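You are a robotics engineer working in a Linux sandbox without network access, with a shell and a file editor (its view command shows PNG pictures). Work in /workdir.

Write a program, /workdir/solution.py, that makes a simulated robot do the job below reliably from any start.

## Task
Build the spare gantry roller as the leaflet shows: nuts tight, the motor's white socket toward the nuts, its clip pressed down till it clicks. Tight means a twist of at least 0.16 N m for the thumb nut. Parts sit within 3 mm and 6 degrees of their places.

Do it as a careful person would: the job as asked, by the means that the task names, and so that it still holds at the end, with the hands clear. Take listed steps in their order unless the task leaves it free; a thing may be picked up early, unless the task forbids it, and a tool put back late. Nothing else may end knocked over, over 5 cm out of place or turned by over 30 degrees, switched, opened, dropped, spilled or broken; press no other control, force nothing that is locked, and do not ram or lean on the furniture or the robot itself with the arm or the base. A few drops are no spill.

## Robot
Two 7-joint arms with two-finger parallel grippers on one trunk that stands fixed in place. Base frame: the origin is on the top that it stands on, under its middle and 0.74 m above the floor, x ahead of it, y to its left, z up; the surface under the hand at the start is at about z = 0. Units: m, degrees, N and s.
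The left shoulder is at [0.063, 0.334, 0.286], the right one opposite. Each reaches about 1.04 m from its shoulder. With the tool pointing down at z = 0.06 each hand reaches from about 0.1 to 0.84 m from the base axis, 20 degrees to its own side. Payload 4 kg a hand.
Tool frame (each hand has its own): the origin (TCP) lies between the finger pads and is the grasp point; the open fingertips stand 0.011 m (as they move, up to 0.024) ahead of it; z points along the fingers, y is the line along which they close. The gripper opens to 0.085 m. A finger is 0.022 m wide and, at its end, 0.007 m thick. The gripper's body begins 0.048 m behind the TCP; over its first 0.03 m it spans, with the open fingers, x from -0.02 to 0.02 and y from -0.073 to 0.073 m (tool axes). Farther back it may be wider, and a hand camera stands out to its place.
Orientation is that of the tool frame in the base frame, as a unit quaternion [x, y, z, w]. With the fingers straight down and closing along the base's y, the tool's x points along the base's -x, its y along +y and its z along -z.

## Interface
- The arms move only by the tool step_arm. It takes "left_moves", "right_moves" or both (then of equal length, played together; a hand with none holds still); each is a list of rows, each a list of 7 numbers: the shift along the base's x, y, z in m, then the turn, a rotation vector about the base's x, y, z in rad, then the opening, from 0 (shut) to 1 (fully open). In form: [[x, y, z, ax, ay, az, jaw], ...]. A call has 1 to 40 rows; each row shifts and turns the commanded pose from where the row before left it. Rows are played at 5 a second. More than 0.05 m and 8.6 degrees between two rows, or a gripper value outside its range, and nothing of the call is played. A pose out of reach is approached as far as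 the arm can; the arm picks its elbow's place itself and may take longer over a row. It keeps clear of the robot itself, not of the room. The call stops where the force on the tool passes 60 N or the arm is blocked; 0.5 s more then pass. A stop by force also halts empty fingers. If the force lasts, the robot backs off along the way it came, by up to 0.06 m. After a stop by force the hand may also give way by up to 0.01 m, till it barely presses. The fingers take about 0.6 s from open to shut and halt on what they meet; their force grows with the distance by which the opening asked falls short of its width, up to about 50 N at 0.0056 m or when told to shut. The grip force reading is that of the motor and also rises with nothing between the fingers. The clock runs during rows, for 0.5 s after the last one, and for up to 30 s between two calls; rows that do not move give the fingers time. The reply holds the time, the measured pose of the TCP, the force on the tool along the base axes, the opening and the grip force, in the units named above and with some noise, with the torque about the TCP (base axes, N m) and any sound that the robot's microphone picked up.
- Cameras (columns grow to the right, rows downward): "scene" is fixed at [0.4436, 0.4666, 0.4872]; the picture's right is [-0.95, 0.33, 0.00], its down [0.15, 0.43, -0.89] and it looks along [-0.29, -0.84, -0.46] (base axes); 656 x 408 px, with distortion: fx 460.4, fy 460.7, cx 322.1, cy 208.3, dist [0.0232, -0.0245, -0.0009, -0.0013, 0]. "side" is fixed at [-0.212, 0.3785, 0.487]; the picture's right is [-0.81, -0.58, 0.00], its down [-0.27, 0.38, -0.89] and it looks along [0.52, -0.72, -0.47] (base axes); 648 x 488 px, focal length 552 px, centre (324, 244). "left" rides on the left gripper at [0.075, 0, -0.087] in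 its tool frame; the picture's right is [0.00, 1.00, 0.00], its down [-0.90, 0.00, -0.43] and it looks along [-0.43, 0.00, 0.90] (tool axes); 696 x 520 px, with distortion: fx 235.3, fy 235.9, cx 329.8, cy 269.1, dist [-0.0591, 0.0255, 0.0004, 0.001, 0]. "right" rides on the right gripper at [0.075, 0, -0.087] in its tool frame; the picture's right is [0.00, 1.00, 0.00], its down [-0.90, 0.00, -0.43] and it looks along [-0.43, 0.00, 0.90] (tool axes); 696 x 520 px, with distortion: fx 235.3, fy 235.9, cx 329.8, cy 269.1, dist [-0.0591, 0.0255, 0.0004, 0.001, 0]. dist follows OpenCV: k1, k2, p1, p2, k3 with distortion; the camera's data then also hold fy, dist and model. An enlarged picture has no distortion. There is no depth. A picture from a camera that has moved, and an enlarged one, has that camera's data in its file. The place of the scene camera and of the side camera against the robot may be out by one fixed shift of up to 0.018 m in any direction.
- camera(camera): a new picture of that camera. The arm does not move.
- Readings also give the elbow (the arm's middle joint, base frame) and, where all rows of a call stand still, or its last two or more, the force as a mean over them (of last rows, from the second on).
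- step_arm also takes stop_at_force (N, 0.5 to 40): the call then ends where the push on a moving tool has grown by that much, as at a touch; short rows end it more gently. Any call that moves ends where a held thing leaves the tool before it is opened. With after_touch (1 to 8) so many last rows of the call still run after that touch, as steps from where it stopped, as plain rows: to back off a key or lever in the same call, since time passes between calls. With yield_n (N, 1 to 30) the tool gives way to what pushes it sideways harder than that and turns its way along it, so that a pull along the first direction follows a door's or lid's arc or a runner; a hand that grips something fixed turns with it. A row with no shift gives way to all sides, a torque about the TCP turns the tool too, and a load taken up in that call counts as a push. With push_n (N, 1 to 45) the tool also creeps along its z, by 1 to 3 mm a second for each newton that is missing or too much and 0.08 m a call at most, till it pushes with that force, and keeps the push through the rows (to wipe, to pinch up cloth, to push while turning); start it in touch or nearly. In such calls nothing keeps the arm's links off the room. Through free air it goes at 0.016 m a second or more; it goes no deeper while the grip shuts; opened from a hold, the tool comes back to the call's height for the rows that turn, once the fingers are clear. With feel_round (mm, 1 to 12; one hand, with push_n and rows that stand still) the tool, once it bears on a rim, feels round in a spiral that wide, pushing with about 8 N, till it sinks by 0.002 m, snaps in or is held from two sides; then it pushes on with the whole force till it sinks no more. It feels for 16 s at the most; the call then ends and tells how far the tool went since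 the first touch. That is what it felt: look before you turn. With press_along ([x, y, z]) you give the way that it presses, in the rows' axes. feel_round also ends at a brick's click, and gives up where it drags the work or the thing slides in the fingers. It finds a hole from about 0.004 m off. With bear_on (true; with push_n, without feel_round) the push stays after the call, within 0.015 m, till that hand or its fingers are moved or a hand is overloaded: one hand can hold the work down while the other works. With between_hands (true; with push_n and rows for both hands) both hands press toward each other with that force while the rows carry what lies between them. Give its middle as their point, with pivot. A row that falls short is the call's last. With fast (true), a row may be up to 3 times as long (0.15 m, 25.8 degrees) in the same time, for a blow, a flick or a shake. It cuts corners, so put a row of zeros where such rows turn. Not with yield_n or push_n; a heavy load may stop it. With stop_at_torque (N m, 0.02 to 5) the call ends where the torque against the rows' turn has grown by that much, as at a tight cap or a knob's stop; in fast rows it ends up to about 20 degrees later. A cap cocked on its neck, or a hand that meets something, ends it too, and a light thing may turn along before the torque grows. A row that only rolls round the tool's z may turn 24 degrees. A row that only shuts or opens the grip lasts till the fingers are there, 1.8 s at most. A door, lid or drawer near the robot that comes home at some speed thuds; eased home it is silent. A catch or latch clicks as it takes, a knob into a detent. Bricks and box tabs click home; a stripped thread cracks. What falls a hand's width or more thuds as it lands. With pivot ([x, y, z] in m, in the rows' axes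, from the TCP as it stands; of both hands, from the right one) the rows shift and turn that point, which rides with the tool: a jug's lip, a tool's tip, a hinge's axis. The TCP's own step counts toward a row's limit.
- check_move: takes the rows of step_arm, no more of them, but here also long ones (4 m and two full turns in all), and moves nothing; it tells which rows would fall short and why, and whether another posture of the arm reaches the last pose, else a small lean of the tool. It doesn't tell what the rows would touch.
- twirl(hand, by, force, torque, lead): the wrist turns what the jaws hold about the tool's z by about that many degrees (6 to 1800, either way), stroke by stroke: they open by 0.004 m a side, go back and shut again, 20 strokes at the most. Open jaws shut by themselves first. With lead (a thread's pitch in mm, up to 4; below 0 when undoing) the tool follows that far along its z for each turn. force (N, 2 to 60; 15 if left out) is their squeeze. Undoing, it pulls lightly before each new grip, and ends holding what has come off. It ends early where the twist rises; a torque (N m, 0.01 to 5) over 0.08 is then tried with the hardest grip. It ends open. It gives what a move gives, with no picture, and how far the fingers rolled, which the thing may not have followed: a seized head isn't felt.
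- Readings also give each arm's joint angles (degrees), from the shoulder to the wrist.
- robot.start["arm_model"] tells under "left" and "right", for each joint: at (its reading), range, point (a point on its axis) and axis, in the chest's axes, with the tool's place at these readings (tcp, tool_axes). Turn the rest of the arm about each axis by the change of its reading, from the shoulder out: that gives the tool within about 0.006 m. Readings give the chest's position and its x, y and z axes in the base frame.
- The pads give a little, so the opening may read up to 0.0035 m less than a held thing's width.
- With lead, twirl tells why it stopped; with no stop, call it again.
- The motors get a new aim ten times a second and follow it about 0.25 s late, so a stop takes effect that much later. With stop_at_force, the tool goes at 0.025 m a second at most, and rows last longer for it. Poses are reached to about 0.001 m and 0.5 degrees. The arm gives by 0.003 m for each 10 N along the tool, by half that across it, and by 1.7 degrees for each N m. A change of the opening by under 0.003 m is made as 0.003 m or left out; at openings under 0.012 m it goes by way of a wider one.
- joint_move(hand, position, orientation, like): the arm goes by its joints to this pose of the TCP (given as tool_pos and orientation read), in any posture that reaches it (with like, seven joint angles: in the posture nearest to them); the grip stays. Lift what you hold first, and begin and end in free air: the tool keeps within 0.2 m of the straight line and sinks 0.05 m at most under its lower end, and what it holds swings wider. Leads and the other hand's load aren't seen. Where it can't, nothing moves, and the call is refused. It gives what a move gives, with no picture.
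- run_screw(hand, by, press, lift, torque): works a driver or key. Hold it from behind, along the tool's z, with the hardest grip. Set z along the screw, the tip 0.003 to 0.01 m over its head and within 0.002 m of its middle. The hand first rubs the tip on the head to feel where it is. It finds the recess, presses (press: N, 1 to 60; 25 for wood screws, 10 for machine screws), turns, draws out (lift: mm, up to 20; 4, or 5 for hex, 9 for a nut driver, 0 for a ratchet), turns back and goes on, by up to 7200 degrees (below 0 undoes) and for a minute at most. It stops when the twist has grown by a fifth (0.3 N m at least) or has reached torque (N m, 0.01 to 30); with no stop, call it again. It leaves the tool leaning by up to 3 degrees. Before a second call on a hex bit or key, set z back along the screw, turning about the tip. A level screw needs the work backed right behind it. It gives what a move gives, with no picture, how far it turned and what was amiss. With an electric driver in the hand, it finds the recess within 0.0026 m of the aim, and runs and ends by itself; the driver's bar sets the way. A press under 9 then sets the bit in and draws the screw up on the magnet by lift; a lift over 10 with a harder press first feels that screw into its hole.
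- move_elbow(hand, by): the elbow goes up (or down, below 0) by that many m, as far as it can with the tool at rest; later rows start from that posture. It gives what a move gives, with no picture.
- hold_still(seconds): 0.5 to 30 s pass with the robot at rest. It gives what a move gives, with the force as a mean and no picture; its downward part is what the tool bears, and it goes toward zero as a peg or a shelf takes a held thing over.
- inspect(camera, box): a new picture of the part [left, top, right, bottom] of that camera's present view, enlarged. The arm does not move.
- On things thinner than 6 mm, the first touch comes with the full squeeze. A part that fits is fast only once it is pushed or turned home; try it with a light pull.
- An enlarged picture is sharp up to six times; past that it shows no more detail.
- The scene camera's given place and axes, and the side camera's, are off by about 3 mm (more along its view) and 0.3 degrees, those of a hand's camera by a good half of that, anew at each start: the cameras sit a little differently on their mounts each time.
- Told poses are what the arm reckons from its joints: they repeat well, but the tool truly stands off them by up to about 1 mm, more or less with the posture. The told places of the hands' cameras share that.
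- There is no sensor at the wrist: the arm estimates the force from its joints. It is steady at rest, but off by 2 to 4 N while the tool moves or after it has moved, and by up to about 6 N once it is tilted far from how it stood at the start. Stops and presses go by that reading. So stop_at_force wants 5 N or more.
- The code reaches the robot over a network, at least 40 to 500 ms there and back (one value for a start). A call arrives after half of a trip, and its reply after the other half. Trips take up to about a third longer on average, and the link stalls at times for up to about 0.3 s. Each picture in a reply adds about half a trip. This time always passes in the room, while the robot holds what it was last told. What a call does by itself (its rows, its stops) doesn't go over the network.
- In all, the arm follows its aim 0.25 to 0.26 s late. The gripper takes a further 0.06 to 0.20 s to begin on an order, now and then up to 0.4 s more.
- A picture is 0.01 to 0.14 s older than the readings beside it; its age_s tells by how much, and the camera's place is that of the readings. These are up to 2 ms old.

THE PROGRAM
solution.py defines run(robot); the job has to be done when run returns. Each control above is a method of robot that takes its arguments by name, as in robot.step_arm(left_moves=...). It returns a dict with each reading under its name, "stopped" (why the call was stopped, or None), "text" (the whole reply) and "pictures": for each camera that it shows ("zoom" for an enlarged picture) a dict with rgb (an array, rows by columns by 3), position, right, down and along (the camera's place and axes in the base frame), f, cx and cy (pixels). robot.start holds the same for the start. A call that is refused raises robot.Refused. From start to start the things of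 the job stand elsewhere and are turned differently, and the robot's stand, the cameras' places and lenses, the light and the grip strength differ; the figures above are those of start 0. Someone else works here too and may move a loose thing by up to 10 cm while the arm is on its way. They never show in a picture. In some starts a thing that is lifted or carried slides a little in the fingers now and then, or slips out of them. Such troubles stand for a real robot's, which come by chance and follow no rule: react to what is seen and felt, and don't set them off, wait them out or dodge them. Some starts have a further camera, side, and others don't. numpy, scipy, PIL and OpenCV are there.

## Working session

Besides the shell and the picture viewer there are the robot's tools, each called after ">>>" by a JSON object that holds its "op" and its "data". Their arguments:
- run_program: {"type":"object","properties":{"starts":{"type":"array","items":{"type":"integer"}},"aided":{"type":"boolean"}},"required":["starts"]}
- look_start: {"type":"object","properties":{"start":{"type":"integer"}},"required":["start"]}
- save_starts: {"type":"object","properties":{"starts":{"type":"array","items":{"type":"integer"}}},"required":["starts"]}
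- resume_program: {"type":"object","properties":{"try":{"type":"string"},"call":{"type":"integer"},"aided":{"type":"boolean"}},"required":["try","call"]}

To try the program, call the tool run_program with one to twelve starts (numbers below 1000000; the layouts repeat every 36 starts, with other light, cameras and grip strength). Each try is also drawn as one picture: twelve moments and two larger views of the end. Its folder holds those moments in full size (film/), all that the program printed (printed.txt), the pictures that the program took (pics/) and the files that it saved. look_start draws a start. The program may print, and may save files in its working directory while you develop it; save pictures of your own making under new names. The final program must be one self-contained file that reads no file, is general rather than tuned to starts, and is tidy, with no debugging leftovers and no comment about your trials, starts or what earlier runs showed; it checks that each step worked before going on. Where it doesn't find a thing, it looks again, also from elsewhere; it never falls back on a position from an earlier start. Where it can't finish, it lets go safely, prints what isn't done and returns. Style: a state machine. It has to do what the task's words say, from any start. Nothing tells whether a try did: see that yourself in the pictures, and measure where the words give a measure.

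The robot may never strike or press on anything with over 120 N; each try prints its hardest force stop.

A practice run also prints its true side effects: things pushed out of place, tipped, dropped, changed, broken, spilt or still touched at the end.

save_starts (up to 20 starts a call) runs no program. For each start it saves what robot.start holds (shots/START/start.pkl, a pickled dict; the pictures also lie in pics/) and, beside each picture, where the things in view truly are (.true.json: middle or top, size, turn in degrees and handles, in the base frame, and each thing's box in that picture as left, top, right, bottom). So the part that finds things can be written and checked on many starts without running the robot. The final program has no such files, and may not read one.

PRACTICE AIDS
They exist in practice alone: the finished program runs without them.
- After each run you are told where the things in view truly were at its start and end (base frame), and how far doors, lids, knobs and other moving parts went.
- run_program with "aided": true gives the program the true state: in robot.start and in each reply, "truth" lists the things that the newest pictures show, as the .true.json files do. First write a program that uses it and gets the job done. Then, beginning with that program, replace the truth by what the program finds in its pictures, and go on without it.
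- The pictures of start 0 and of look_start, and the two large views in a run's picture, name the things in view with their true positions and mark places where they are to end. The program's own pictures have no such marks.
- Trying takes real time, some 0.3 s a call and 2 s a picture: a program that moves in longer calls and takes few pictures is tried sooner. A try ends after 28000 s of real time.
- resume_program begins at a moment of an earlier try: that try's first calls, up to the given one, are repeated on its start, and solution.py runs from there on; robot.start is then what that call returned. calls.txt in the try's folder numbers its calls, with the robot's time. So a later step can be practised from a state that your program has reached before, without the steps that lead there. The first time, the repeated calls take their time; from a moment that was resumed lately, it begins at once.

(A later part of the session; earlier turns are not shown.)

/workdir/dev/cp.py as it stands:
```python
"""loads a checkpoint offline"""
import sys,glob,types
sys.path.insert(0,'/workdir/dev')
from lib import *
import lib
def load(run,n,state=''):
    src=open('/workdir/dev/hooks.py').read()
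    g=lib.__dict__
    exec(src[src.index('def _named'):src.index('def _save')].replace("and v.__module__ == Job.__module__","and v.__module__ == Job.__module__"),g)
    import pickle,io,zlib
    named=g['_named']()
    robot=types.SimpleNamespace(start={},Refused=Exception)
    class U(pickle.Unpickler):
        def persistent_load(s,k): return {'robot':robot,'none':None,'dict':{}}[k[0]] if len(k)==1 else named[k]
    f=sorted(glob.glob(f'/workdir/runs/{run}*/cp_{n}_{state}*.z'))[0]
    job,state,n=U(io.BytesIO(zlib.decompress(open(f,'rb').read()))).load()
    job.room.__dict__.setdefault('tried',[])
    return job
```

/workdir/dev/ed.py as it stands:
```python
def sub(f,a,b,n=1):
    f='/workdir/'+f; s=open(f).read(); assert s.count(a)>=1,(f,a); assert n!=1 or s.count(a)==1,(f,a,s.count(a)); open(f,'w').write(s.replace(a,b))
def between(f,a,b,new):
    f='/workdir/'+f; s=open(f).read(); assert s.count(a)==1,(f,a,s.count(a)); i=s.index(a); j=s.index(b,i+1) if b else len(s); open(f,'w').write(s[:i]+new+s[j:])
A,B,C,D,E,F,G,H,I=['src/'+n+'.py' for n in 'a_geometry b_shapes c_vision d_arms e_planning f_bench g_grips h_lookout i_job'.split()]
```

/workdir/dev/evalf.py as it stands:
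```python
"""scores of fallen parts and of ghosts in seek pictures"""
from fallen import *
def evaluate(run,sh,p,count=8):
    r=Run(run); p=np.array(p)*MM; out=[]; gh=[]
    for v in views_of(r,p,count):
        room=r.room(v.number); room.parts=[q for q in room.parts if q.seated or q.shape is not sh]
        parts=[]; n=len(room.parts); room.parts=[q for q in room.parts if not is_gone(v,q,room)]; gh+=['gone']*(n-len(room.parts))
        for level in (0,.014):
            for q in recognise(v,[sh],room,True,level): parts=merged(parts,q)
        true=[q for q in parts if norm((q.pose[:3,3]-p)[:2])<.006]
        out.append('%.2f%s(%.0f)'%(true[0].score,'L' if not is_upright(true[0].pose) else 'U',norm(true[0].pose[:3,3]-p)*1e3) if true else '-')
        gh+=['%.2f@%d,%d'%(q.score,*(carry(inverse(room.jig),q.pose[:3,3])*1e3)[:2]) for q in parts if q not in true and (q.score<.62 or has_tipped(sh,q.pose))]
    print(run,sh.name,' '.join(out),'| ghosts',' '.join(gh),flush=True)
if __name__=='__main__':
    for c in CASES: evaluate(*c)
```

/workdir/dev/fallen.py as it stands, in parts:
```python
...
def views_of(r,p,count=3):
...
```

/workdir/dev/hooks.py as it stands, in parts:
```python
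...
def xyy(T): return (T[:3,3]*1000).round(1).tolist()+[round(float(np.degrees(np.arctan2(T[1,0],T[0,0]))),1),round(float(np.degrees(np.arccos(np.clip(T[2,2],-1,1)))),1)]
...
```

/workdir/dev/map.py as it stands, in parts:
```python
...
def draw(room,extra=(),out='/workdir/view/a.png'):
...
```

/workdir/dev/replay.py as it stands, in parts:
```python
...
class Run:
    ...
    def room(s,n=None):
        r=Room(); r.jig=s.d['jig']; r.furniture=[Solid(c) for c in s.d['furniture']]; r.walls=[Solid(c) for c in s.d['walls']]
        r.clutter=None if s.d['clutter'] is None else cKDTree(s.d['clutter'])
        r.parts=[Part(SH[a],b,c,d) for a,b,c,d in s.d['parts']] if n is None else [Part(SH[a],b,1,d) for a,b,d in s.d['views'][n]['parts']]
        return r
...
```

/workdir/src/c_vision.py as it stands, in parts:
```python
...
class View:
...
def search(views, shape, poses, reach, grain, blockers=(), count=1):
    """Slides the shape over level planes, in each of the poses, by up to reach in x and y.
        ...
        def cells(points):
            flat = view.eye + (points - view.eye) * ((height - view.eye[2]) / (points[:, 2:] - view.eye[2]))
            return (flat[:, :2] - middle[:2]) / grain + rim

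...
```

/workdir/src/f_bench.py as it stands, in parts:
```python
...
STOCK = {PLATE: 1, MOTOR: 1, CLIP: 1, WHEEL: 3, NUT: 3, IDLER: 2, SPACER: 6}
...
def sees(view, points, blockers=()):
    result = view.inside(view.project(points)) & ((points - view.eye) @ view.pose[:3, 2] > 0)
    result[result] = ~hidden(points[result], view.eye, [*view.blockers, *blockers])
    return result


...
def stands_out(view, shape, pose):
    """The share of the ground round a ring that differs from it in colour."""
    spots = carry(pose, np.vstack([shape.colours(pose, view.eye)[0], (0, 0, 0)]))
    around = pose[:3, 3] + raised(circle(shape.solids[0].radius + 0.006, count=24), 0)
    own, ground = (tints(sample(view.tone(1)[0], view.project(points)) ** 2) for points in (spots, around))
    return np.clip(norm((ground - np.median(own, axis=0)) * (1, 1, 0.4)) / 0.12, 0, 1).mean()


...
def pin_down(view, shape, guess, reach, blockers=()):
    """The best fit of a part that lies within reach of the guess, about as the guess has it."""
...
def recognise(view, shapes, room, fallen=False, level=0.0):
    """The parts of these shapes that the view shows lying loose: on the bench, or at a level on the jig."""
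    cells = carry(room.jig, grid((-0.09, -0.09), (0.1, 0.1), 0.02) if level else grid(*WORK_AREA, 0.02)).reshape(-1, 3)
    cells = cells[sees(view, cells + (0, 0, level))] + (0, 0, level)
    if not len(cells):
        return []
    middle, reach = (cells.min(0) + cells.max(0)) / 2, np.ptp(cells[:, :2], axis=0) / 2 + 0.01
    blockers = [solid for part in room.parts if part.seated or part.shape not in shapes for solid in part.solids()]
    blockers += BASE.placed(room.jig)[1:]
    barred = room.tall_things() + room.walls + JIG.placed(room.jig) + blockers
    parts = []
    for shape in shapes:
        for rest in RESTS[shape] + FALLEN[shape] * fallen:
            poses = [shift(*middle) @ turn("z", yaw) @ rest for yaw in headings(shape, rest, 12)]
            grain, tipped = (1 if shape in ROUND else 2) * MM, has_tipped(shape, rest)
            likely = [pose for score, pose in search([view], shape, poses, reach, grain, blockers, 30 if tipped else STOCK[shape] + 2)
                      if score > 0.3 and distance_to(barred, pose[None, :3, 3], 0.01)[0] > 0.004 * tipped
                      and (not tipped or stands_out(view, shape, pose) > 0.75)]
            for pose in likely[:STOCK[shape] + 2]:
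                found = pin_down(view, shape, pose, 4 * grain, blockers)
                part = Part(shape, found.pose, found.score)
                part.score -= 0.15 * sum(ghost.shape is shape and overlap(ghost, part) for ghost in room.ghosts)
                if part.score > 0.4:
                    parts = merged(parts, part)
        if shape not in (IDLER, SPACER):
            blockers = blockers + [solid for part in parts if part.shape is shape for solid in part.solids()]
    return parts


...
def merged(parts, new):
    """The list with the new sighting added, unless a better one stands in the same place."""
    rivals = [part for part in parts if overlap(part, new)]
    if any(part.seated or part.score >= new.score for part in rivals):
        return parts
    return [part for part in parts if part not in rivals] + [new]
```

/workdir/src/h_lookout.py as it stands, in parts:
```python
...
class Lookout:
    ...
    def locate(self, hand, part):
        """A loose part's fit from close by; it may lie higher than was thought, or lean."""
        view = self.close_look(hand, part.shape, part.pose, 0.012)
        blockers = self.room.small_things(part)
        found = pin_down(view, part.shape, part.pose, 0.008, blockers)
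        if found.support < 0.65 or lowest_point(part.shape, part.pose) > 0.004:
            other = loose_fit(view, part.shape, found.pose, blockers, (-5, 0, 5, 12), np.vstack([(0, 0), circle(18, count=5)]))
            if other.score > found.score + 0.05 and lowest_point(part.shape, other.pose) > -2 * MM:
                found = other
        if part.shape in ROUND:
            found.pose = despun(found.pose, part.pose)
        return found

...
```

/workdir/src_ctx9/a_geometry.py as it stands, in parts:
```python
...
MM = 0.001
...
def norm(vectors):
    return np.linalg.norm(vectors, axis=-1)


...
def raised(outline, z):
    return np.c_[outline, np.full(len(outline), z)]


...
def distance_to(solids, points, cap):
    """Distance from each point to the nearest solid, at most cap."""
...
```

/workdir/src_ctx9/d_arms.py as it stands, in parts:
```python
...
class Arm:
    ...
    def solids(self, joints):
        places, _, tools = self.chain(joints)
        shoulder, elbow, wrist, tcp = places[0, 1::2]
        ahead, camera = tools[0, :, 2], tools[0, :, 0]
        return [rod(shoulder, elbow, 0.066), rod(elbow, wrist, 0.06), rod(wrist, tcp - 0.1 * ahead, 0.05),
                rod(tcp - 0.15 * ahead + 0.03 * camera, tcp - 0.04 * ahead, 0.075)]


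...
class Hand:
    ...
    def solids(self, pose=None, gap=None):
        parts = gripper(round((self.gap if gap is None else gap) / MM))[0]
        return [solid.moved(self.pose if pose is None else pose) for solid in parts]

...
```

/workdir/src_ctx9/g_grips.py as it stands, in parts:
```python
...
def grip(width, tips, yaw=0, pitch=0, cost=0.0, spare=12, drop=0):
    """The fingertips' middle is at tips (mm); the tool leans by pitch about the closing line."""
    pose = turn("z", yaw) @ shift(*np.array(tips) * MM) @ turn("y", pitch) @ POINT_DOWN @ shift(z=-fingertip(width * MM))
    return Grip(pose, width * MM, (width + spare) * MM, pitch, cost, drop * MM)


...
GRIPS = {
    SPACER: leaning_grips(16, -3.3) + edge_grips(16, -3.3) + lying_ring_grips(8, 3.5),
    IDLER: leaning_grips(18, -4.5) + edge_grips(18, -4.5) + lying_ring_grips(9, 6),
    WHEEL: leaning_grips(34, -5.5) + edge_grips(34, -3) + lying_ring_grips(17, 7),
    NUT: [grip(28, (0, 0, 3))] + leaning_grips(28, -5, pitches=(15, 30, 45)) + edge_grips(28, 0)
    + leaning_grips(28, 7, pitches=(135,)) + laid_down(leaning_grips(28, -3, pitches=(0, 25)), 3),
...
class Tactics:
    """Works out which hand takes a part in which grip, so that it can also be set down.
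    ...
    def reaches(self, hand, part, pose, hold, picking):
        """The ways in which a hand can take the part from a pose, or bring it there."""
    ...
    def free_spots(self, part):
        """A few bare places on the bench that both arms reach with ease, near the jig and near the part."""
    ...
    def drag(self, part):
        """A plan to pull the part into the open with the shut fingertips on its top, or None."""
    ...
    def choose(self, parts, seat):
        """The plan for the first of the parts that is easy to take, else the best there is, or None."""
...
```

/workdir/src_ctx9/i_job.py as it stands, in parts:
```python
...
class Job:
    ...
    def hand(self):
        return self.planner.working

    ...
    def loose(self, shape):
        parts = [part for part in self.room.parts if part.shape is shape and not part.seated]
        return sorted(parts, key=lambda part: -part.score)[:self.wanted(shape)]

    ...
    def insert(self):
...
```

```bash
cd /workdir; cat > /tmp/e.py <<'E'
import sys; sys.path.insert(0,'/workdir/dev')
from ed import *
between(F,"            likely = [pose for score","                found = pin_down(view, shape, pose, 4 * grain",'''            likely = [pose for score, pose in search([view], shape, poses, reach, grain, blockers, 40 if tipped else STOCK[shape] + 2)
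                      if score > 0.3 and distance_to(barred, pose[None, :3, 3], 0.01)[0] > 0.004 * tipped]
            if tipped:
                likely = [pose for pose in likely if stands_out(view, shape, pose) > 0.85][:4]
            for pose in likely:
''')
E
python /tmp/e.py; python dev/evalf.py & dev/sum.sh 030_start50 | cut -c1-200 | tail -32; dev/sum.sh 030_start37 | cut -c1-200| tail -14;  dev/sum.sh 030_start72 | cut -c1-200| tail -8; wait; cat dev/map.py
```

```text
#435 spacer/l/p-45/c56 (locate spacer [324.0, -63.1, 20.0, 30.9, 89.9] [ 0.1 -2.6 -1.7  0.2 -0.4 -0.8] sup0.58 col0.99 seen1.00) 
#442 t952.5 r1189 TROUBLE in pick : the fingers did not get the spacer
#442 t952.5 r1189 == seek
#455 spacer/l/p0/c92 ASIDE #467 spacer/l/p-45/c39 
#483 t1036.9 r1282 TROUBLE in choose : no way to take a spacer
#483 t1036.9 r1282 == seek
#495 t1054.3 r1306 TROUBLE in choose : no way to take a spacer
#495 t1054.3 r1306 == seek
#506 t1073.1 r1332 TROUBLE in choose : no way to take a spacer
#506 t1073.1 r1332 == seek
#517 t1092.4 r1358 TROUBLE in choose : no way to take a spacer
#517 t1092.4 r1358 == seek
#528 t1114.5 r1384 TROUBLE in choose : no way to take a spacer
#528 t1114.5 r1384 == seek
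#536 t1131.0 r1405 TROUBLE in choose : no way to take a spacer
#536 t1131.0 r1405 == seek
#546 t1148.9 r1427 TROUBLE in choose : no way to take a spacer
#546 t1148.9 r1427 == seek
#553 t1166.6 r1449 TROUBLE in choose : no way to take a spacer
#553 t1166.6 r1449 == seek
#560 t1183.6 r1471 TROUBLE in choose : no way to take a spacer
#560 t1183.6 r1471 == seek
#570 t1204.5 r1497 TROUBLE in choose : no way to take a spacer
#570 t1204.5 r1497 == seek
#578 t1220.8 r1520 TROUBLE in choose : no way to take a spacer
#578 t1220.8 r1520 == seek
#585 t1236.1 r1539 TROUBLE in choose : no way to take a spacer
#585 t1236.1 r1539 == seek
#592 t1253.6 r1560 TROUBLE in choose : no way to take a spacer
#592 t1253.6 r1560 == give_up
#592 t1253.6 r1560 MAXRSS 483
 #592 t1253.6 r1560
#256 t589.1 r747 TROUBLE in choose : no way to take a spacer
#256 t589.1 r747 == seek
#263 t604.7 r773 TROUBLE in choose : no way to take a spacer
#263 t604.7 r773 == seek
#270 t623.0 r798 TROUBLE in choose : no way to take a spacer
#270 t623.0 r798 == seek
#277 t645.1 r822 TROUBLE in choose : no way to take a spacer
#277 t645.1 r822 == seek
#284 t661.8 r847 TROUBLE in choose : no way to take a spacer
#284 t661.8 r847 == seek
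#292 t677.8 r873 TROUBLE in choose : no way to take a spacer
#292 t677.8 r873 == give_up
#292 t677.8 r873 MAXRSS 456
 #292 t677.8 r873
#255 t480.6 r649 == seek
#280 idler/r/p0/c69 ASIDE (locate idler [374.7, -342.1, 45.4, 0.1, 67.9] [14.6  3.  22.6 -0.1 22.4 -0.5] sup0.57 col0.50 seen1.00) 
#283 t530.3 r712 TROUBLE in approach : the idler is not where it was
#283 t530.3 r712 == seek
#312 t573.2 r772 TROUBLE in seek : a idler is not to be seen
#312 t573.2 r772 == give_up
#312 t573.2 r772 MAXRSS 336
 #312 t573.2 r772
030_start69 idler 0.56L(3) 0.67L(3) 0.52L(3) 0.68L(4) 0.75L(3) 0.78L(3) 0.80L(3) 0.73L(3) | ghosts 
030_start53 idler 0.75L(3) 0.72L(3) 0.70L(3) 0.67L(3) 0.68L(3) - 0.68L(3) 0.65L(4) | ghosts 
030_start68 idler 0.74L(1) 0.84L(1) 0.87L(2) 0.73L(1) 0.76L(0) 0.76L(1) 0.72L(1) 0.70L(1) | ghosts gone gone gone gone gone gone gone gone
030_start59 nut 0.71L(0) 0.69L(1) 0.75L(1) 0.68L(1) 0.55L(2) 0.44L(2) 0.51L(3) 0.71L(1) | ghosts 
030_start50 spacer 0.51L(1) 0.45L(1) 0.41L(1) 0.72L(1) 0.68L(1) 0.84L(1) - 0.80L(1) | ghosts 0.74@98,-81
030_start37 spacer 0.79L(3) 0.80L(3) 0.79L(3) 0.68L(6) 0.86L(3) 0.83L(1) 0.83L(1) 0.80L(4) | ghosts 0.45@0,-54 0.48@-5,-51 0.55@11,-51 0.49@-30,-155 0.44@-29,-155
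030_start72 idler 0.83U(1) 0.84U(0) 0.81U(1) 0.86U(0) 0.76U(1) 0.87U(0) 0.81U(1) 0.75U(1) | ghosts 
from lib import *
from scipy.spatial import ConvexHull
def draw(room,extra=(),out='/workdir/view/a.png'):
    im=np.full((900,1400,3),255,np.uint8)
    px=lambda p:np.c_[700-p[:,1]*900,780-p[:,0]*900].astype(np.int32)
    if room.clutter is not None:
        for p,z in zip(px(room.clutter.data),room.clutter.data[:,2]): cv2.circle(im,tuple(map(int,p)),1,(0,int(z*4000),255),-1)
    for col,S in (((0,0,0),room.small_things()),((200,0,0),room.tall_things()+room.walls),((0,160,0),extra)):
        for s in S: q=s.corners[:,:2]; cv2.polylines(im,[px(q[ConvexHull(q).vertices])],True,col,1)
    cv2.imwrite(out,im)
```

```bash
cd /workdir; awk '/^#430 /,/^#496 /' runs/030_start50/log.txt | grep -v -E 'inspect|camera|hold_still' | cut -c1-210 | head -70; ls runs/030_start50/cp_4[6-9]* runs/030_start37/cp_2[5-6]* runs/030_start72/cp_[3-7]?_*
```

```text
#431 t920.8 r1156 cpu1.8 joint_move left  -> [230.4   0.  329.7] F[1.1, 0.4, -2.1] gap85.3 gf0 q[ 63   9   1  93   0  78 -62] off1
parts motor 359,-110,27/0 0.70; plate 151,-140,22/8 0.88; clip 220,-247,11/90 0.85; nut 292,-267,9/0 0.75; nut 371,-341,9/0 0.79; nut 346,-262,9/0 0.79; spacer 300,15,22/89 0.43; spacer 139,7,7/90 0.44; spacer 
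== choose
plan spacer [323.9, -60.5, 21.7, 27.6, 89.4] left pitch -45 cost 56.1 pick 20.3 place 5.4 [  82.   46.   -1.   95.   46.   67. -140.] [ 36.  47.   0.  97. -35.  73. -29.] 
== approach
#436 t938.4 r1181 cpu13.1 step_arm left  2rows d[0. 0. 0.] jaw28.0 -> [230.3  -0.2 329.4] F[1.1, 0.4, -2.1] gap28.0 gf0 q[ 63   9   1  93   0  78 -62] T[0.12, 0.17, 0.03]
#437 t943.1 r1184 cpu0.0 joint_move left  -> [313.1 -66.2 113.9] F[0.0, 1.5, -1.2] gap28.0 gf0 q[  83   46    0   95   46   66 -140] off1
locate spacer [324.0, -63.1, 20.0, 30.9, 89.9] [ 0.1 -2.6 -1.7  0.2 -0.4 -0.8] sup0.58 col0.99 seen1.00
== pick
#439 t947.6 r1187 cpu0.3 step_arm left {'stop_at_force': 8} 17rows d[ -0.1  -2.5 -76.8] jaw28.0 -> [312.7 -68.4  37.5] F[0.4, 1.9, -0.3] gap28.0 gf0 q[  84   55    2   96   48   59 -146] T[-0.18, -0.07, -0.11]
#440 t949.0 r1188 cpu0.0 step_arm left  2rows d[0. 0. 0.] jaw0.0 -> [312.7 -68.4  37.3] F[0.8, 1.4, -1.1] gap0.0 gf34 q[  84   55    2   96   48   59 -146]
#441 t950.3 r1188 cpu0.0 step_arm left  2rows d[0. 0. 0.] jaw28.0 -> [312.7 -68.4  37.3] F[0.8, 1.5, -1.1] gap28.0 gf0 q[  84   55    2   96   48   59 -146] T[0.0, -0.05, 0.0]
#442 t952.5 r1189 cpu0.0 step_arm left  8rows d[-0.6 -0.3 90. ] jaw28.0 -> [311.9 -68.9 127.2] F[0.3, 1.4, -5.0] gap28.0 gf0 q[  84   45    1   95   45   67 -138] T[0.19, -0.33, -0.2]
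TROUBLE in pick : the fingers did not get the spacer
== recover
== choose
== seek
#443 t954.8 r1191 cpu0.6 step_arm left  2rows d[0. 0. 0.] jaw85.3 -> [311.4 -69.1 126.7] F[0.9, 1.7, -4.7] gap85.3 gf0 q[  84   45    1   95   45   67 -138]
#444 t957.9 r1193 cpu0.0 joint_move left  -> [330.3  -0.1 249.4] F[2.0, 0.9, -1.4] gap85.3 gf0 q[ 49  19  -2  94   1  66 -96] off2
#447 t961.4 r1197 cpu1.5 joint_move left  -> [ 330.3 -100.2  249.8] F[1.2, 2.1, -1.3] gap85.3 gf0 q[  57   30   -1   78    0   73 -103] off1
#451 t966.0 r1203 cpu1.6 joint_move left  -> [ 330.3 -100.1  329.3] F[1.3, 2.8, -2.2] gap85.3 gf0 q[  57   27   -1   66    0   86 -103] off1
parts motor 359,-110,27/0 0.70; plate 151,-140,22/8 0.88; clip 220,-247,11/90 0.85; nut 292,-267,9/0 0.75; nut 371,-341,9/0 0.79; nut 346,-262,9/0 0.79; spacer 300,15,22/89 0.43; spacer 139,7,7/90 0.44; spacer 
== choose
plan spacer [329.3, -61.3, 7.4, 28.7, 89.9] left pitch 0 cost 92.2 pick 11.2 place 0.1 [  68.   37.   20.   97.  -16.   49. -156.] [  64.   46.   -0.   75.    0.   59. -154.] ASIDE [310.5, -180.1, 8.0, 0.0, 90.
== approach
#456 t984.0 r1230 cpu13.6 step_arm left  2rows d[0. 0. 0.] jaw16.0 -> [ 330.3 -100.1  329. ] F[1.3, 3.0, -2.1] gap16.0 gf0 q[  57   27   -1   66    0   86 -103]
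#457 t987.5 r1232 cpu0.0 joint_move left  -> [332.5 -67.7 102.5] F[1.6, -0.2, -0.7] gap16.0 gf0 q[  68   37   20   96  -16   49 -156] off0
locate spacer [329.2, -60.9, 9.0, -155.7, 90.8] [-0.1  0.5  1.6  0.4 -0.9 -0. ] sup0.77 col0.85 seen1.00
== pick
#459 t991.8 r1235 cpu0.1 step_arm left {'stop_at_force': 8} 17rows d[ -0.4   0.3 -73.4] jaw16.0 -> [332.7 -67.5  29.1] F[1.4, 0.7, -0.2] gap16.0 gf0 q[  68   45   18  100  -19   39 -154]
#460 t993.0 r1236 cpu0.0 step_arm left  2rows d[0. 0. 0.] jaw0.0 -> [332.7 -67.6  29.3] F[1.5, 0.7, -0.1] gap9.9 gf42 q[  68   44   18  100  -19   38 -154]
#461 t995.2 r1239 cpu0.0 step_arm left  8rows d[-1.1 -0.5 90. ] jaw0.0 -> [330.9 -68.4 119.6] F[1.1, 1.9, -2.9] gap9.9 gf42 q[  70   36   22   96  -15   51 -157]
== bring
#462 t997.1 r1242 cpu0.0 joint_move left  -> [ 310.5 -187.1  143. ] F[0.7, 2.6, -1.6] gap9.9 gf42 q[  65   44    1   72   -1   64 -154] off1
#463 t998.3 r1243 cpu0.0 joint_move left  -> [ 310.3 -187.1  103.6] F[0.5, 2.2, -0.5] gap9.9 gf41 q[  64   46   -1   75    0   59 -154] off1
== aim
held spacer [ 0.2 -0.   1.   0.7 -0.  -0.3] sup0.83 col0.67 seen0.50
== insert
#465 t1003.3 r1249 cpu0.2 step_arm left {'stop_at_force': 6} 20rows d[ -0.3  -0.2 -75. ] jaw0.0 -> [ 310.2 -187.3   29.1] F[1.4, 2.1, 0.0] gap9.9 gf42 q[  65   52    0   78    0   49 -154]
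inserted [-0.  -0.1 -1.  -0.1  0.2  0.2] entry 5.0
== release
#466 t1004.6 r1250 cpu0.0 step_arm left  2rows d[0. 0. 0.] jaw16.0 -> [ 310.1 -187.3   29. ] F[1.4, 2.3, -0.3] gap16.4 gf0 q[  65   52    0   78    0   49 -154]
#467 t1006.6 r1252 cpu0.0 step_arm left  7rows d[ 0.  0. 95.] jaw16.0 -> [ 310.2 -187.5  123.7] F[1.0, 0.9, -3.2] gap16.4 gf0 q[  64   45    0   74    1   61 -155]
== choose
plan spacer [310.5, -180.1, 8.0, 0.0, 90.0] left pitch -45 cost 38.7 pick 3.7 place 5.4 [  86.   48.   -2.   93.   61.   56. -131.] [ 36.  47.   0.  97. -35.  73. -29.] 
== approach
#468 t1008.3 r1253 cpu0.4 step_arm left  2rows d[0. 0. 0.] jaw28.0 -> [ 310.1 -187.7  123.5] F[1.0, 0.8, -2.8] gap28.4 gf0 q[  64   45    0   74    1   61 -155] T[-0.03, 0.16, 0.02]
#469 t1012.0 r1255 cpu0.0 joint_move left  -> [ 297.5 -179.8  141.2] F[0.5, 2.8, -3.8] gap28.4 gf0 q[  86   44   -2   92   58   59 -126] off1
#470 t1013.2 r1256 cpu0.0 joint_move left  -> [ 298.  -180.   100.8] F[-0.1, 2.6, -1.5] gap28.4 gf0 q[  87   48    0   93   60   55 -130] off2
locate spacer [309.9, -179.9, 8.4, 0.5, 90.2] [-0.6  0.1  0.5 -0.   0.2  0.5] sup0.76 col1.00 seen1.00
== pick
#472 t1017.5 r1259 cpu0.1 step_arm left {'stop_at_force': 8} 17rows d[ -0.6  -0.  -74.5] jaw28.0 -> [ 296.7 -180.3   25.9] F[1.0, 2.4, -1.1] gap28.4 gf0 q[  88   57    1   92   63   51 -139] T[-0.15, 0.11, -0.2
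#473 t1018.9 r1260 cpu0.0 step_arm left  2rows d[0. 0. 0.] jaw0.0 -> [ 296.7 -180.2   25.9] F[1.0, 2.2, -1.0] gap14.8 gf42 q[  88   57    1   92   63   51 -139]
#474 t1020.9 r1262 cpu0.0 step_arm left  7rows d[ 0.3  0.  90. ] jaw0.0 -> [ 298.  -179.9  116. ] F[1.0, 2.4, -4.2] gap14.8 gf42 q[  87   47   -1   92   58   57 -129]
== bring
#475 t1022.2 r1264 cpu0.2 joint_move left  -> [ 298.8 -179.5  155.6] F[-1.3, 2.4, -5.3] gap14.8 gf42 q[  86   43   -2   91   56   60 -124] off0
#476 t1028.8 r1270 cpu0.0 joint_move left  -> [247.7 -17.4 203. ] F[1.7, 3.4, -1.6] gap14.8 gf42 q[ 35  37  -1  93 -33  83 -37] off2
#477 t1030.3 r1271 cpu0.0 joint_move left  -> [248.7 -17.2 102.9] F[2.5, 1.7, 1.6] gap14.8 gf42 q[ 36  47   0  96 -35  72 -29] off1
== aim
held spacer [ 0.6  0.1  0.6  0.   0.9 -0. ] sup0.69 col0.00 seen0.80
seat [-0.4 -0.3  0.  -0.   0.3 -0.2] sup0.75 seen0.79
== insert
#480 t1034.3 r1278 cpu0.0 step_arm left {'stop_at_force': 6} 13rows d[  0.   -0.2 -35.7] jaw0.0 -> [248.1 -17.5  67.5] F[1.6, 1.0, 2.1] gap14.8 gf42 q[ 35  51  -1  96 -36  70 -27]
inserted [-0.2 -0.1 -1.1 -0.  -0.  -0. ] entry 15.3
== release
#481 t1035.5 r1281 cpu0.0 step_arm left  2rows d[0. 0. 0.] jaw28.0 -> [248.1 -17.5  67.5] F[1.6, 0.9, 2.2] gap28.0 gf0 q[ 35  51  -1  96 -36  70 -27] T[0.05, 0.09, 0.28]
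#482 t1036.9 r1281 cpu0.0 step_arm left  4rows d[ 0.   0.  55.7] jaw28.0 -> [248.1 -17.5 123.1] F[2.3, 2.4, -1.7] gap28.0 gf0 q[ 35  45  -1  96 -34  75 -31] T[-0.19, 0.51, 0.24]
== verify
on_seat spacer True [-0.4 -0.6  0.1  0.1 -0.3  0.9] [0.7  0.7  0.69]
== choose
runs/030_start37/cp_256_choose.z
runs/030_start37/cp_256_recover.z
runs/030_start37/cp_256_seek.z
runs/030_start37/cp_263_choose.z
runs/030_start37/cp_263_recover.z
runs/030_start37/cp_263_seek.z
runs/030_start50/cp_463_aim.z
runs/030_start50/cp_467_choose.z
runs/030_start50/cp_477_aim.z
runs/030_start50/cp_483_choose.z
runs/030_start50/cp_483_recover.z
runs/030_start50/cp_483_seek.z
runs/030_start50/cp_495_choose.z
runs/030_start50/cp_495_recover.z
runs/030_start50/cp_495_seek.z
runs/030_start50/cp_49_aim.z
runs/030_start72/cp_32_aim.z
runs/030_start72/cp_38_choose.z
runs/030_start72/cp_46_recover.z
runs/030_start72/cp_47_seek.z
runs/030_start72/cp_51_choose.z
runs/030_start72/cp_51_recover.z
runs/030_start72/cp_51_seek.z
runs/030_start72/cp_54_choose.z
runs/030_start72/cp_54_recover.z
runs/030_start72/cp_54_seek.z
runs/030_start72/cp_67_choose.z
runs/030_start72/cp_67_recover.z
runs/030_start72/cp_67_seek.z
```

```bash
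cd /workdir; cat > /tmp/e.py <<'E'
import sys; sys.path.insert(0,'/workdir/dev')
from ed import *
sub(F,'''    cells = cells[sees(view, cells + (0, 0, level))] + (0, 0, level)
''','''    cells = cells[sees(view, cells + (0, 0, level))] + (0, 0, level)
''')
sub(F,'''            if tipped:
                likely''','''            if level:
                likely = [pose for pose in likely if distance_to(barred, raised(pose[None, :2, 3], level - 0.003), 0.01)[0] < 0]
            if tipped:
                likely''')
sub(H,"(-5, 0, 5, 12)","(-13, -5, 0, 5, 12)")
E
python /tmp/e.py; cat > /tmp/t.py <<'E'
import sys; sys.path.insert(0,'/workdir/dev')
from cp import *
from map import draw
import w6
for run,n in (('030_start50',495),('030_start37',263),('030_start72',51)):
    j=load(run,n,'choose'); sh=j.todo[0][0]
    print(run,len(j.todo),xyy(j.seat),[(p.shape.name,xyy(p.pose),round(p.score,2)) for p in j.loose(sh)], len(j.room.tried))
    p=j.loose(sh)[0]
    T=Tactics(j.planner,{h:0 for h in j.hands})
    for g in GRIPS[sh]:
        a=[len(T.reaches(h,p,p.pose,g,True)) for h in j.hands]; b=[len(T.reaches(h,p,j.seat,g,False)) for h in j.hands]
        print('p%d w%.0f c%d'%(g.pitch,g.width*1e3,g.cost),a,b,len(T.known_tools[p,p.pose.tobytes(),g,True]),end='; ')
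    print(); print('spots',T.free_spots(p), 'drag',T.drag(p) is not None)
    draw(j.room,p.solids(),'/tmp/m%s.png'%run[-2:])
import cv2
cv2.imwrite('/workdir/view/a.png',cv2.resize(np.vstack([cv2.imread('/tmp/m%d.png'%k)[200:830,200:1300] for k in (50,37,72)]),None,fx=.8,fy=.8,interpolation=cv2.INTER_AREA))
E
python /tmp/t.py
```

```text
030_start50 7 [179.2, 20.0, 45.0, -0.0, 0.0] [('spacer', [425.1, 134.4, 7.7, 178.5, 90.9], np.float64(0.54))] 0
p-45 w16 c0 [0, 0] [12, 12] 0; p-30 w16 c0 [0, 0] [14, 16] 0; p-15 w16 c0 [0, 0] [20, 20] 0; p0 w16 c0 [0, 0] [24, 24] 0; p15 w16 c0 [0, 0] [24, 24] 0; p30 w16 c0 [0, 0] [15, 17] 0; p45 w16 c0 [0, 0] [13, 11] 0; p0 w16 c12 [0, 0] [24, 24] 0; p0 w16 c12 [0, 0] [24, 24] 0; p45 w16 c10 [0, 0] [13, 11] 0; p-45 w16 c10 [0, 0] [12, 11] 0; p-25 w16 c12 [0, 0] [0, 0] 0; p0 w16 c12 [0, 0] [0, 0] 0; p25 w16 c12 [0, 0] [0, 0] 0; p0 w16 c24 [0, 0] [0, 0] 0; p0 w16 c24 [0, 0] [0, 0] 0; p-25 w9 c12 [0, 0] [0, 0] 0; p0 w9 c12 [0, 0] [0, 0] 0; p25 w9 c12 [0, 0] [0, 0] 0; p0 w9 c24 [0, 0] [0, 0] 0; p0 w9 c24 [0, 0] [0, 0] 0; 
spots [array([ 0.3308,  0.2799, -0.    ]), array([ 0.3507,  0.1399, -0.    ]), array([ 0.3706,  0.0199, -0.0001])] drag False
030_start37 7 [179.0, -29.9, 45.0, 0.1, 0.0] [('spacer', [567.6, 106.3, 7.7, -77.6, 90.6], np.float64(0.59))] 0
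p-45 w16 c0 [0, 0] [11, 13] 0; p-30 w16 c0 [0, 0] [17, 14] 0; p-15 w16 c0 [0, 0] [21, 21] 0; p0 w16 c0 [0, 0] [24, 24] 0; p15 w16 c0 [0, 0] [24, 24] 0; p30 w16 c0 [0, 0] [18, 15] 0; p45 w16 c0 [0, 0] [12, 13] 0; p0 w16 c12 [0, 0] [24, 24] 0; p0 w16 c12 [0, 0] [24, 24] 0; p45 w16 c10 [0, 0] [12, 13] 0; p-45 w16 c10 [0, 0] [11, 13] 0; p-25 w16 c12 [0, 0] [0, 0] 0; p0 w16 c12 [0, 0] [0, 0] 0; p25 w16 c12 [0, 0] [0, 0] 0; p0 w16 c24 [0, 0] [0, 0] 0; p0 w16 c24 [0, 0] [0, 0] 0; p-25 w9 c12 [0, 0] [0, 0] 0; p0 w9 c12 [0, 0] [0, 0] 0; p25 w9 c12 [0, 0] [0, 0] 0; p0 w9 c24 [0, 0] [0, 0] 0; p0 w9 c24 [0, 0] [0, 0] 0; 
spots [array([ 0.3701,  0.1705, -0.0001]), array([ 0.2502,  0.1503, -0.0001]), array([ 0.3499,  0.2905, -0.0002])] drag False
030_start72 16 [307.0, -344.1, 37.0, 0.0, 0.0] [] 1Traceback (most recent call last):
  File "/tmp/t.py", line 8, in <module>
    p=j.loose(sh)[0]
      ~~~~~~~~~~~^^^
IndexError: list index out of range
```

View /workdir/view/a.png

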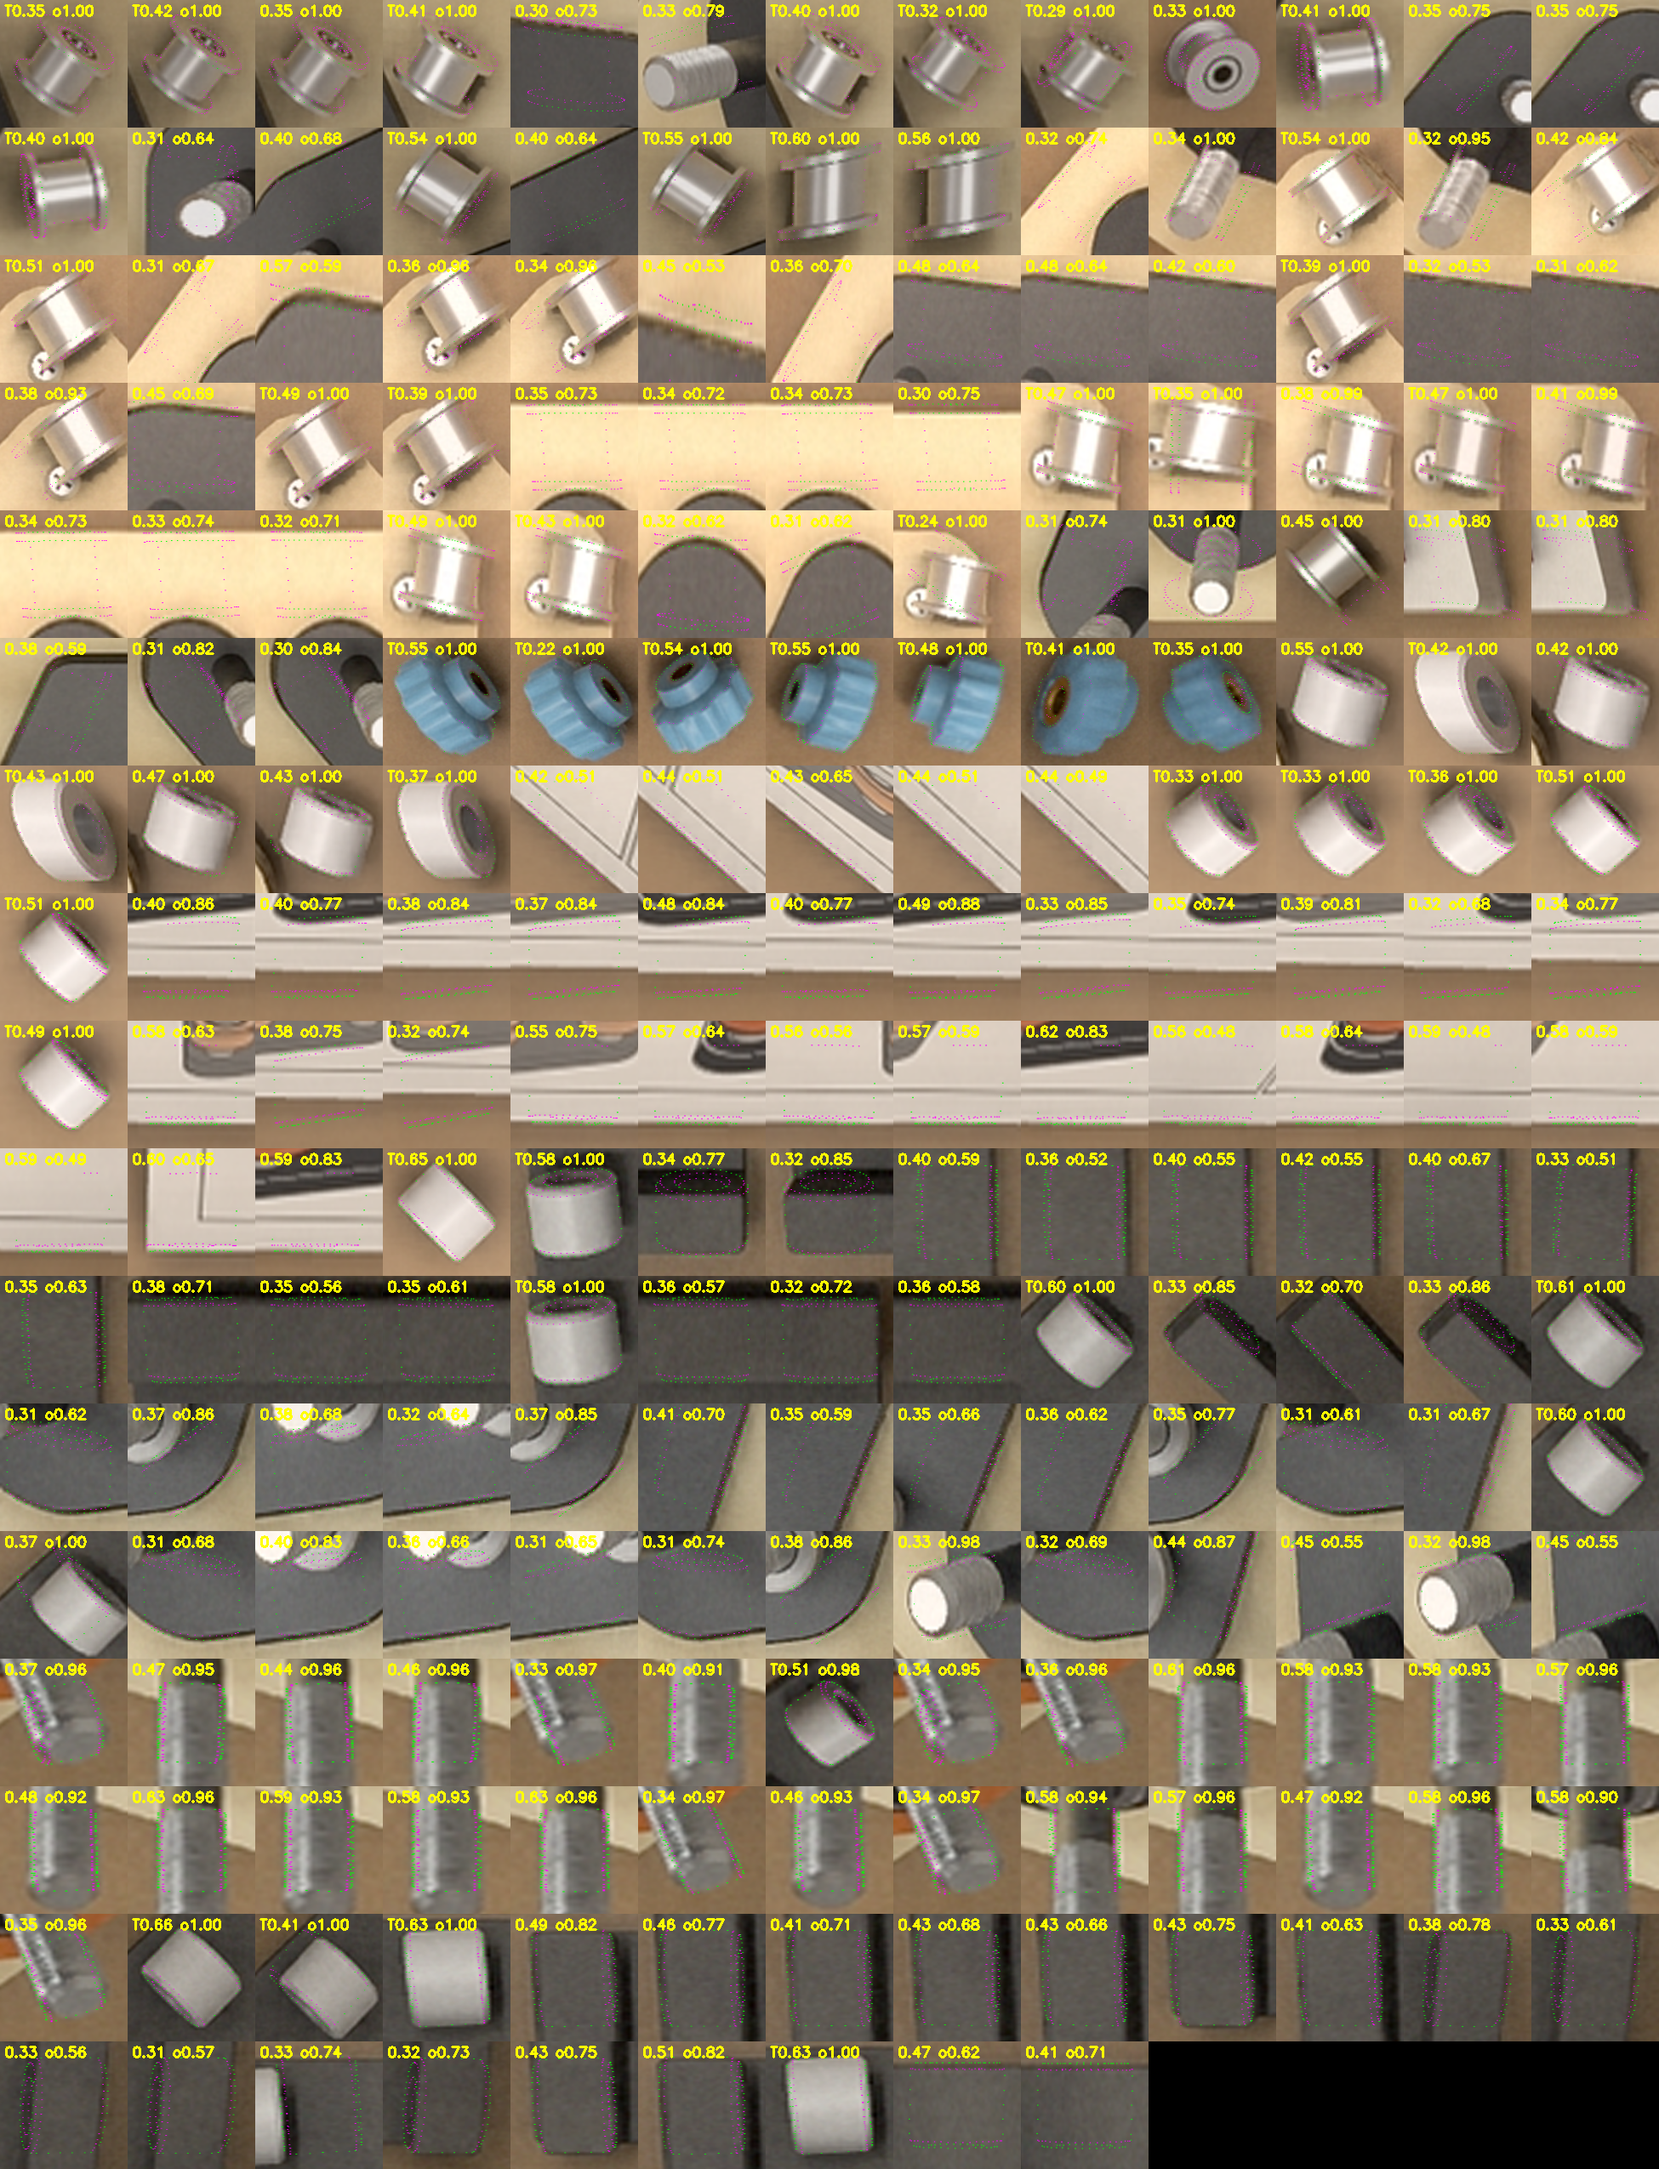

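```bash
cd /workdir; cat > /tmp/t.py <<'E'
import sys; sys.path.insert(0,'/workdir/dev')
from cp import *
from fallen import *
import lib
from map import draw
for run,n,p in (('030_start50',495,(273,160,7)),('030_start37',263,(228,-188,11)),('030_start72',51,(122,-335,6)),('030_start69',None,(270,130,20)),('030_start53',None,(210,248,20)),('030_start59',None,(405,-135,14))):
    if n is None: n=sorted(int(f.split('cp_')[1].split('_')[0]) for f in glob.glob(f'runs/{run}/cp_*_seek.z'))[-2]; j=load(run,n,'seek')
    else: j=load(run,n,'choose')
    sh=j.todo[0][0]; p=np.array(p)*MM
    r=Run(run); parts=[]; j.room.ghosts=[]; j.room.tried=[]
    j.room.parts=[q for q in j.room.parts if q.seated or q.shape is not sh]
    for v in views_of(r,p,3):
        for level in (0,.014):
            for q in recognise(v,[sh],j.room,True,level): parts=merged(parts,q)
    q=min(parts,key=lambda q:norm(q.pose[:3,3]-p)); j.room.parts.append(q)
    T=Tactics(j.planner,{h:0 for h in j.hands}); t=time.time()
    plan=T.choose([q],j.seat)
    print(run,xyy(q.pose),'%.2f'%q.score,plan and (plan.hand.name,plan.grip.pitch,plan.grip.width,round(plan.cost),plan.to_seat),'%.0fs'%(time.time()-t),flush=True)
    draw(j.room,q.solids(),'/tmp/m%s.png'%run[-2:])
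E
python /tmp/t.py
```

```text
030_start50 [273.2, 160.1, 7.5, -42.4, 90.4] 0.51 ('left', 45, 0.016, 36, True) 1s
030_start37 [227.4, -188.2, 8.1, -178.9, 90.3] 0.80 None 4s
030_start72 [121.9, -335.2, 6.4, -0.5, 0.2] 0.84 None 3s
030_start69 [270.0, 129.2, 22.5, 99.8, 90.0] 0.67 ('right', 45, 0.018000000000000002, 55, True) 3s
030_start53 [210.3, 248.6, 23.2, 167.7, 89.9] 0.75 ('right', -45, 0.018000000000000002, 39, True) 0s
030_start59 [404.2, -134.8, 13.6, 124.7, 90.4] 0.75 ('left', 0, 0, 110, False) 2s
```

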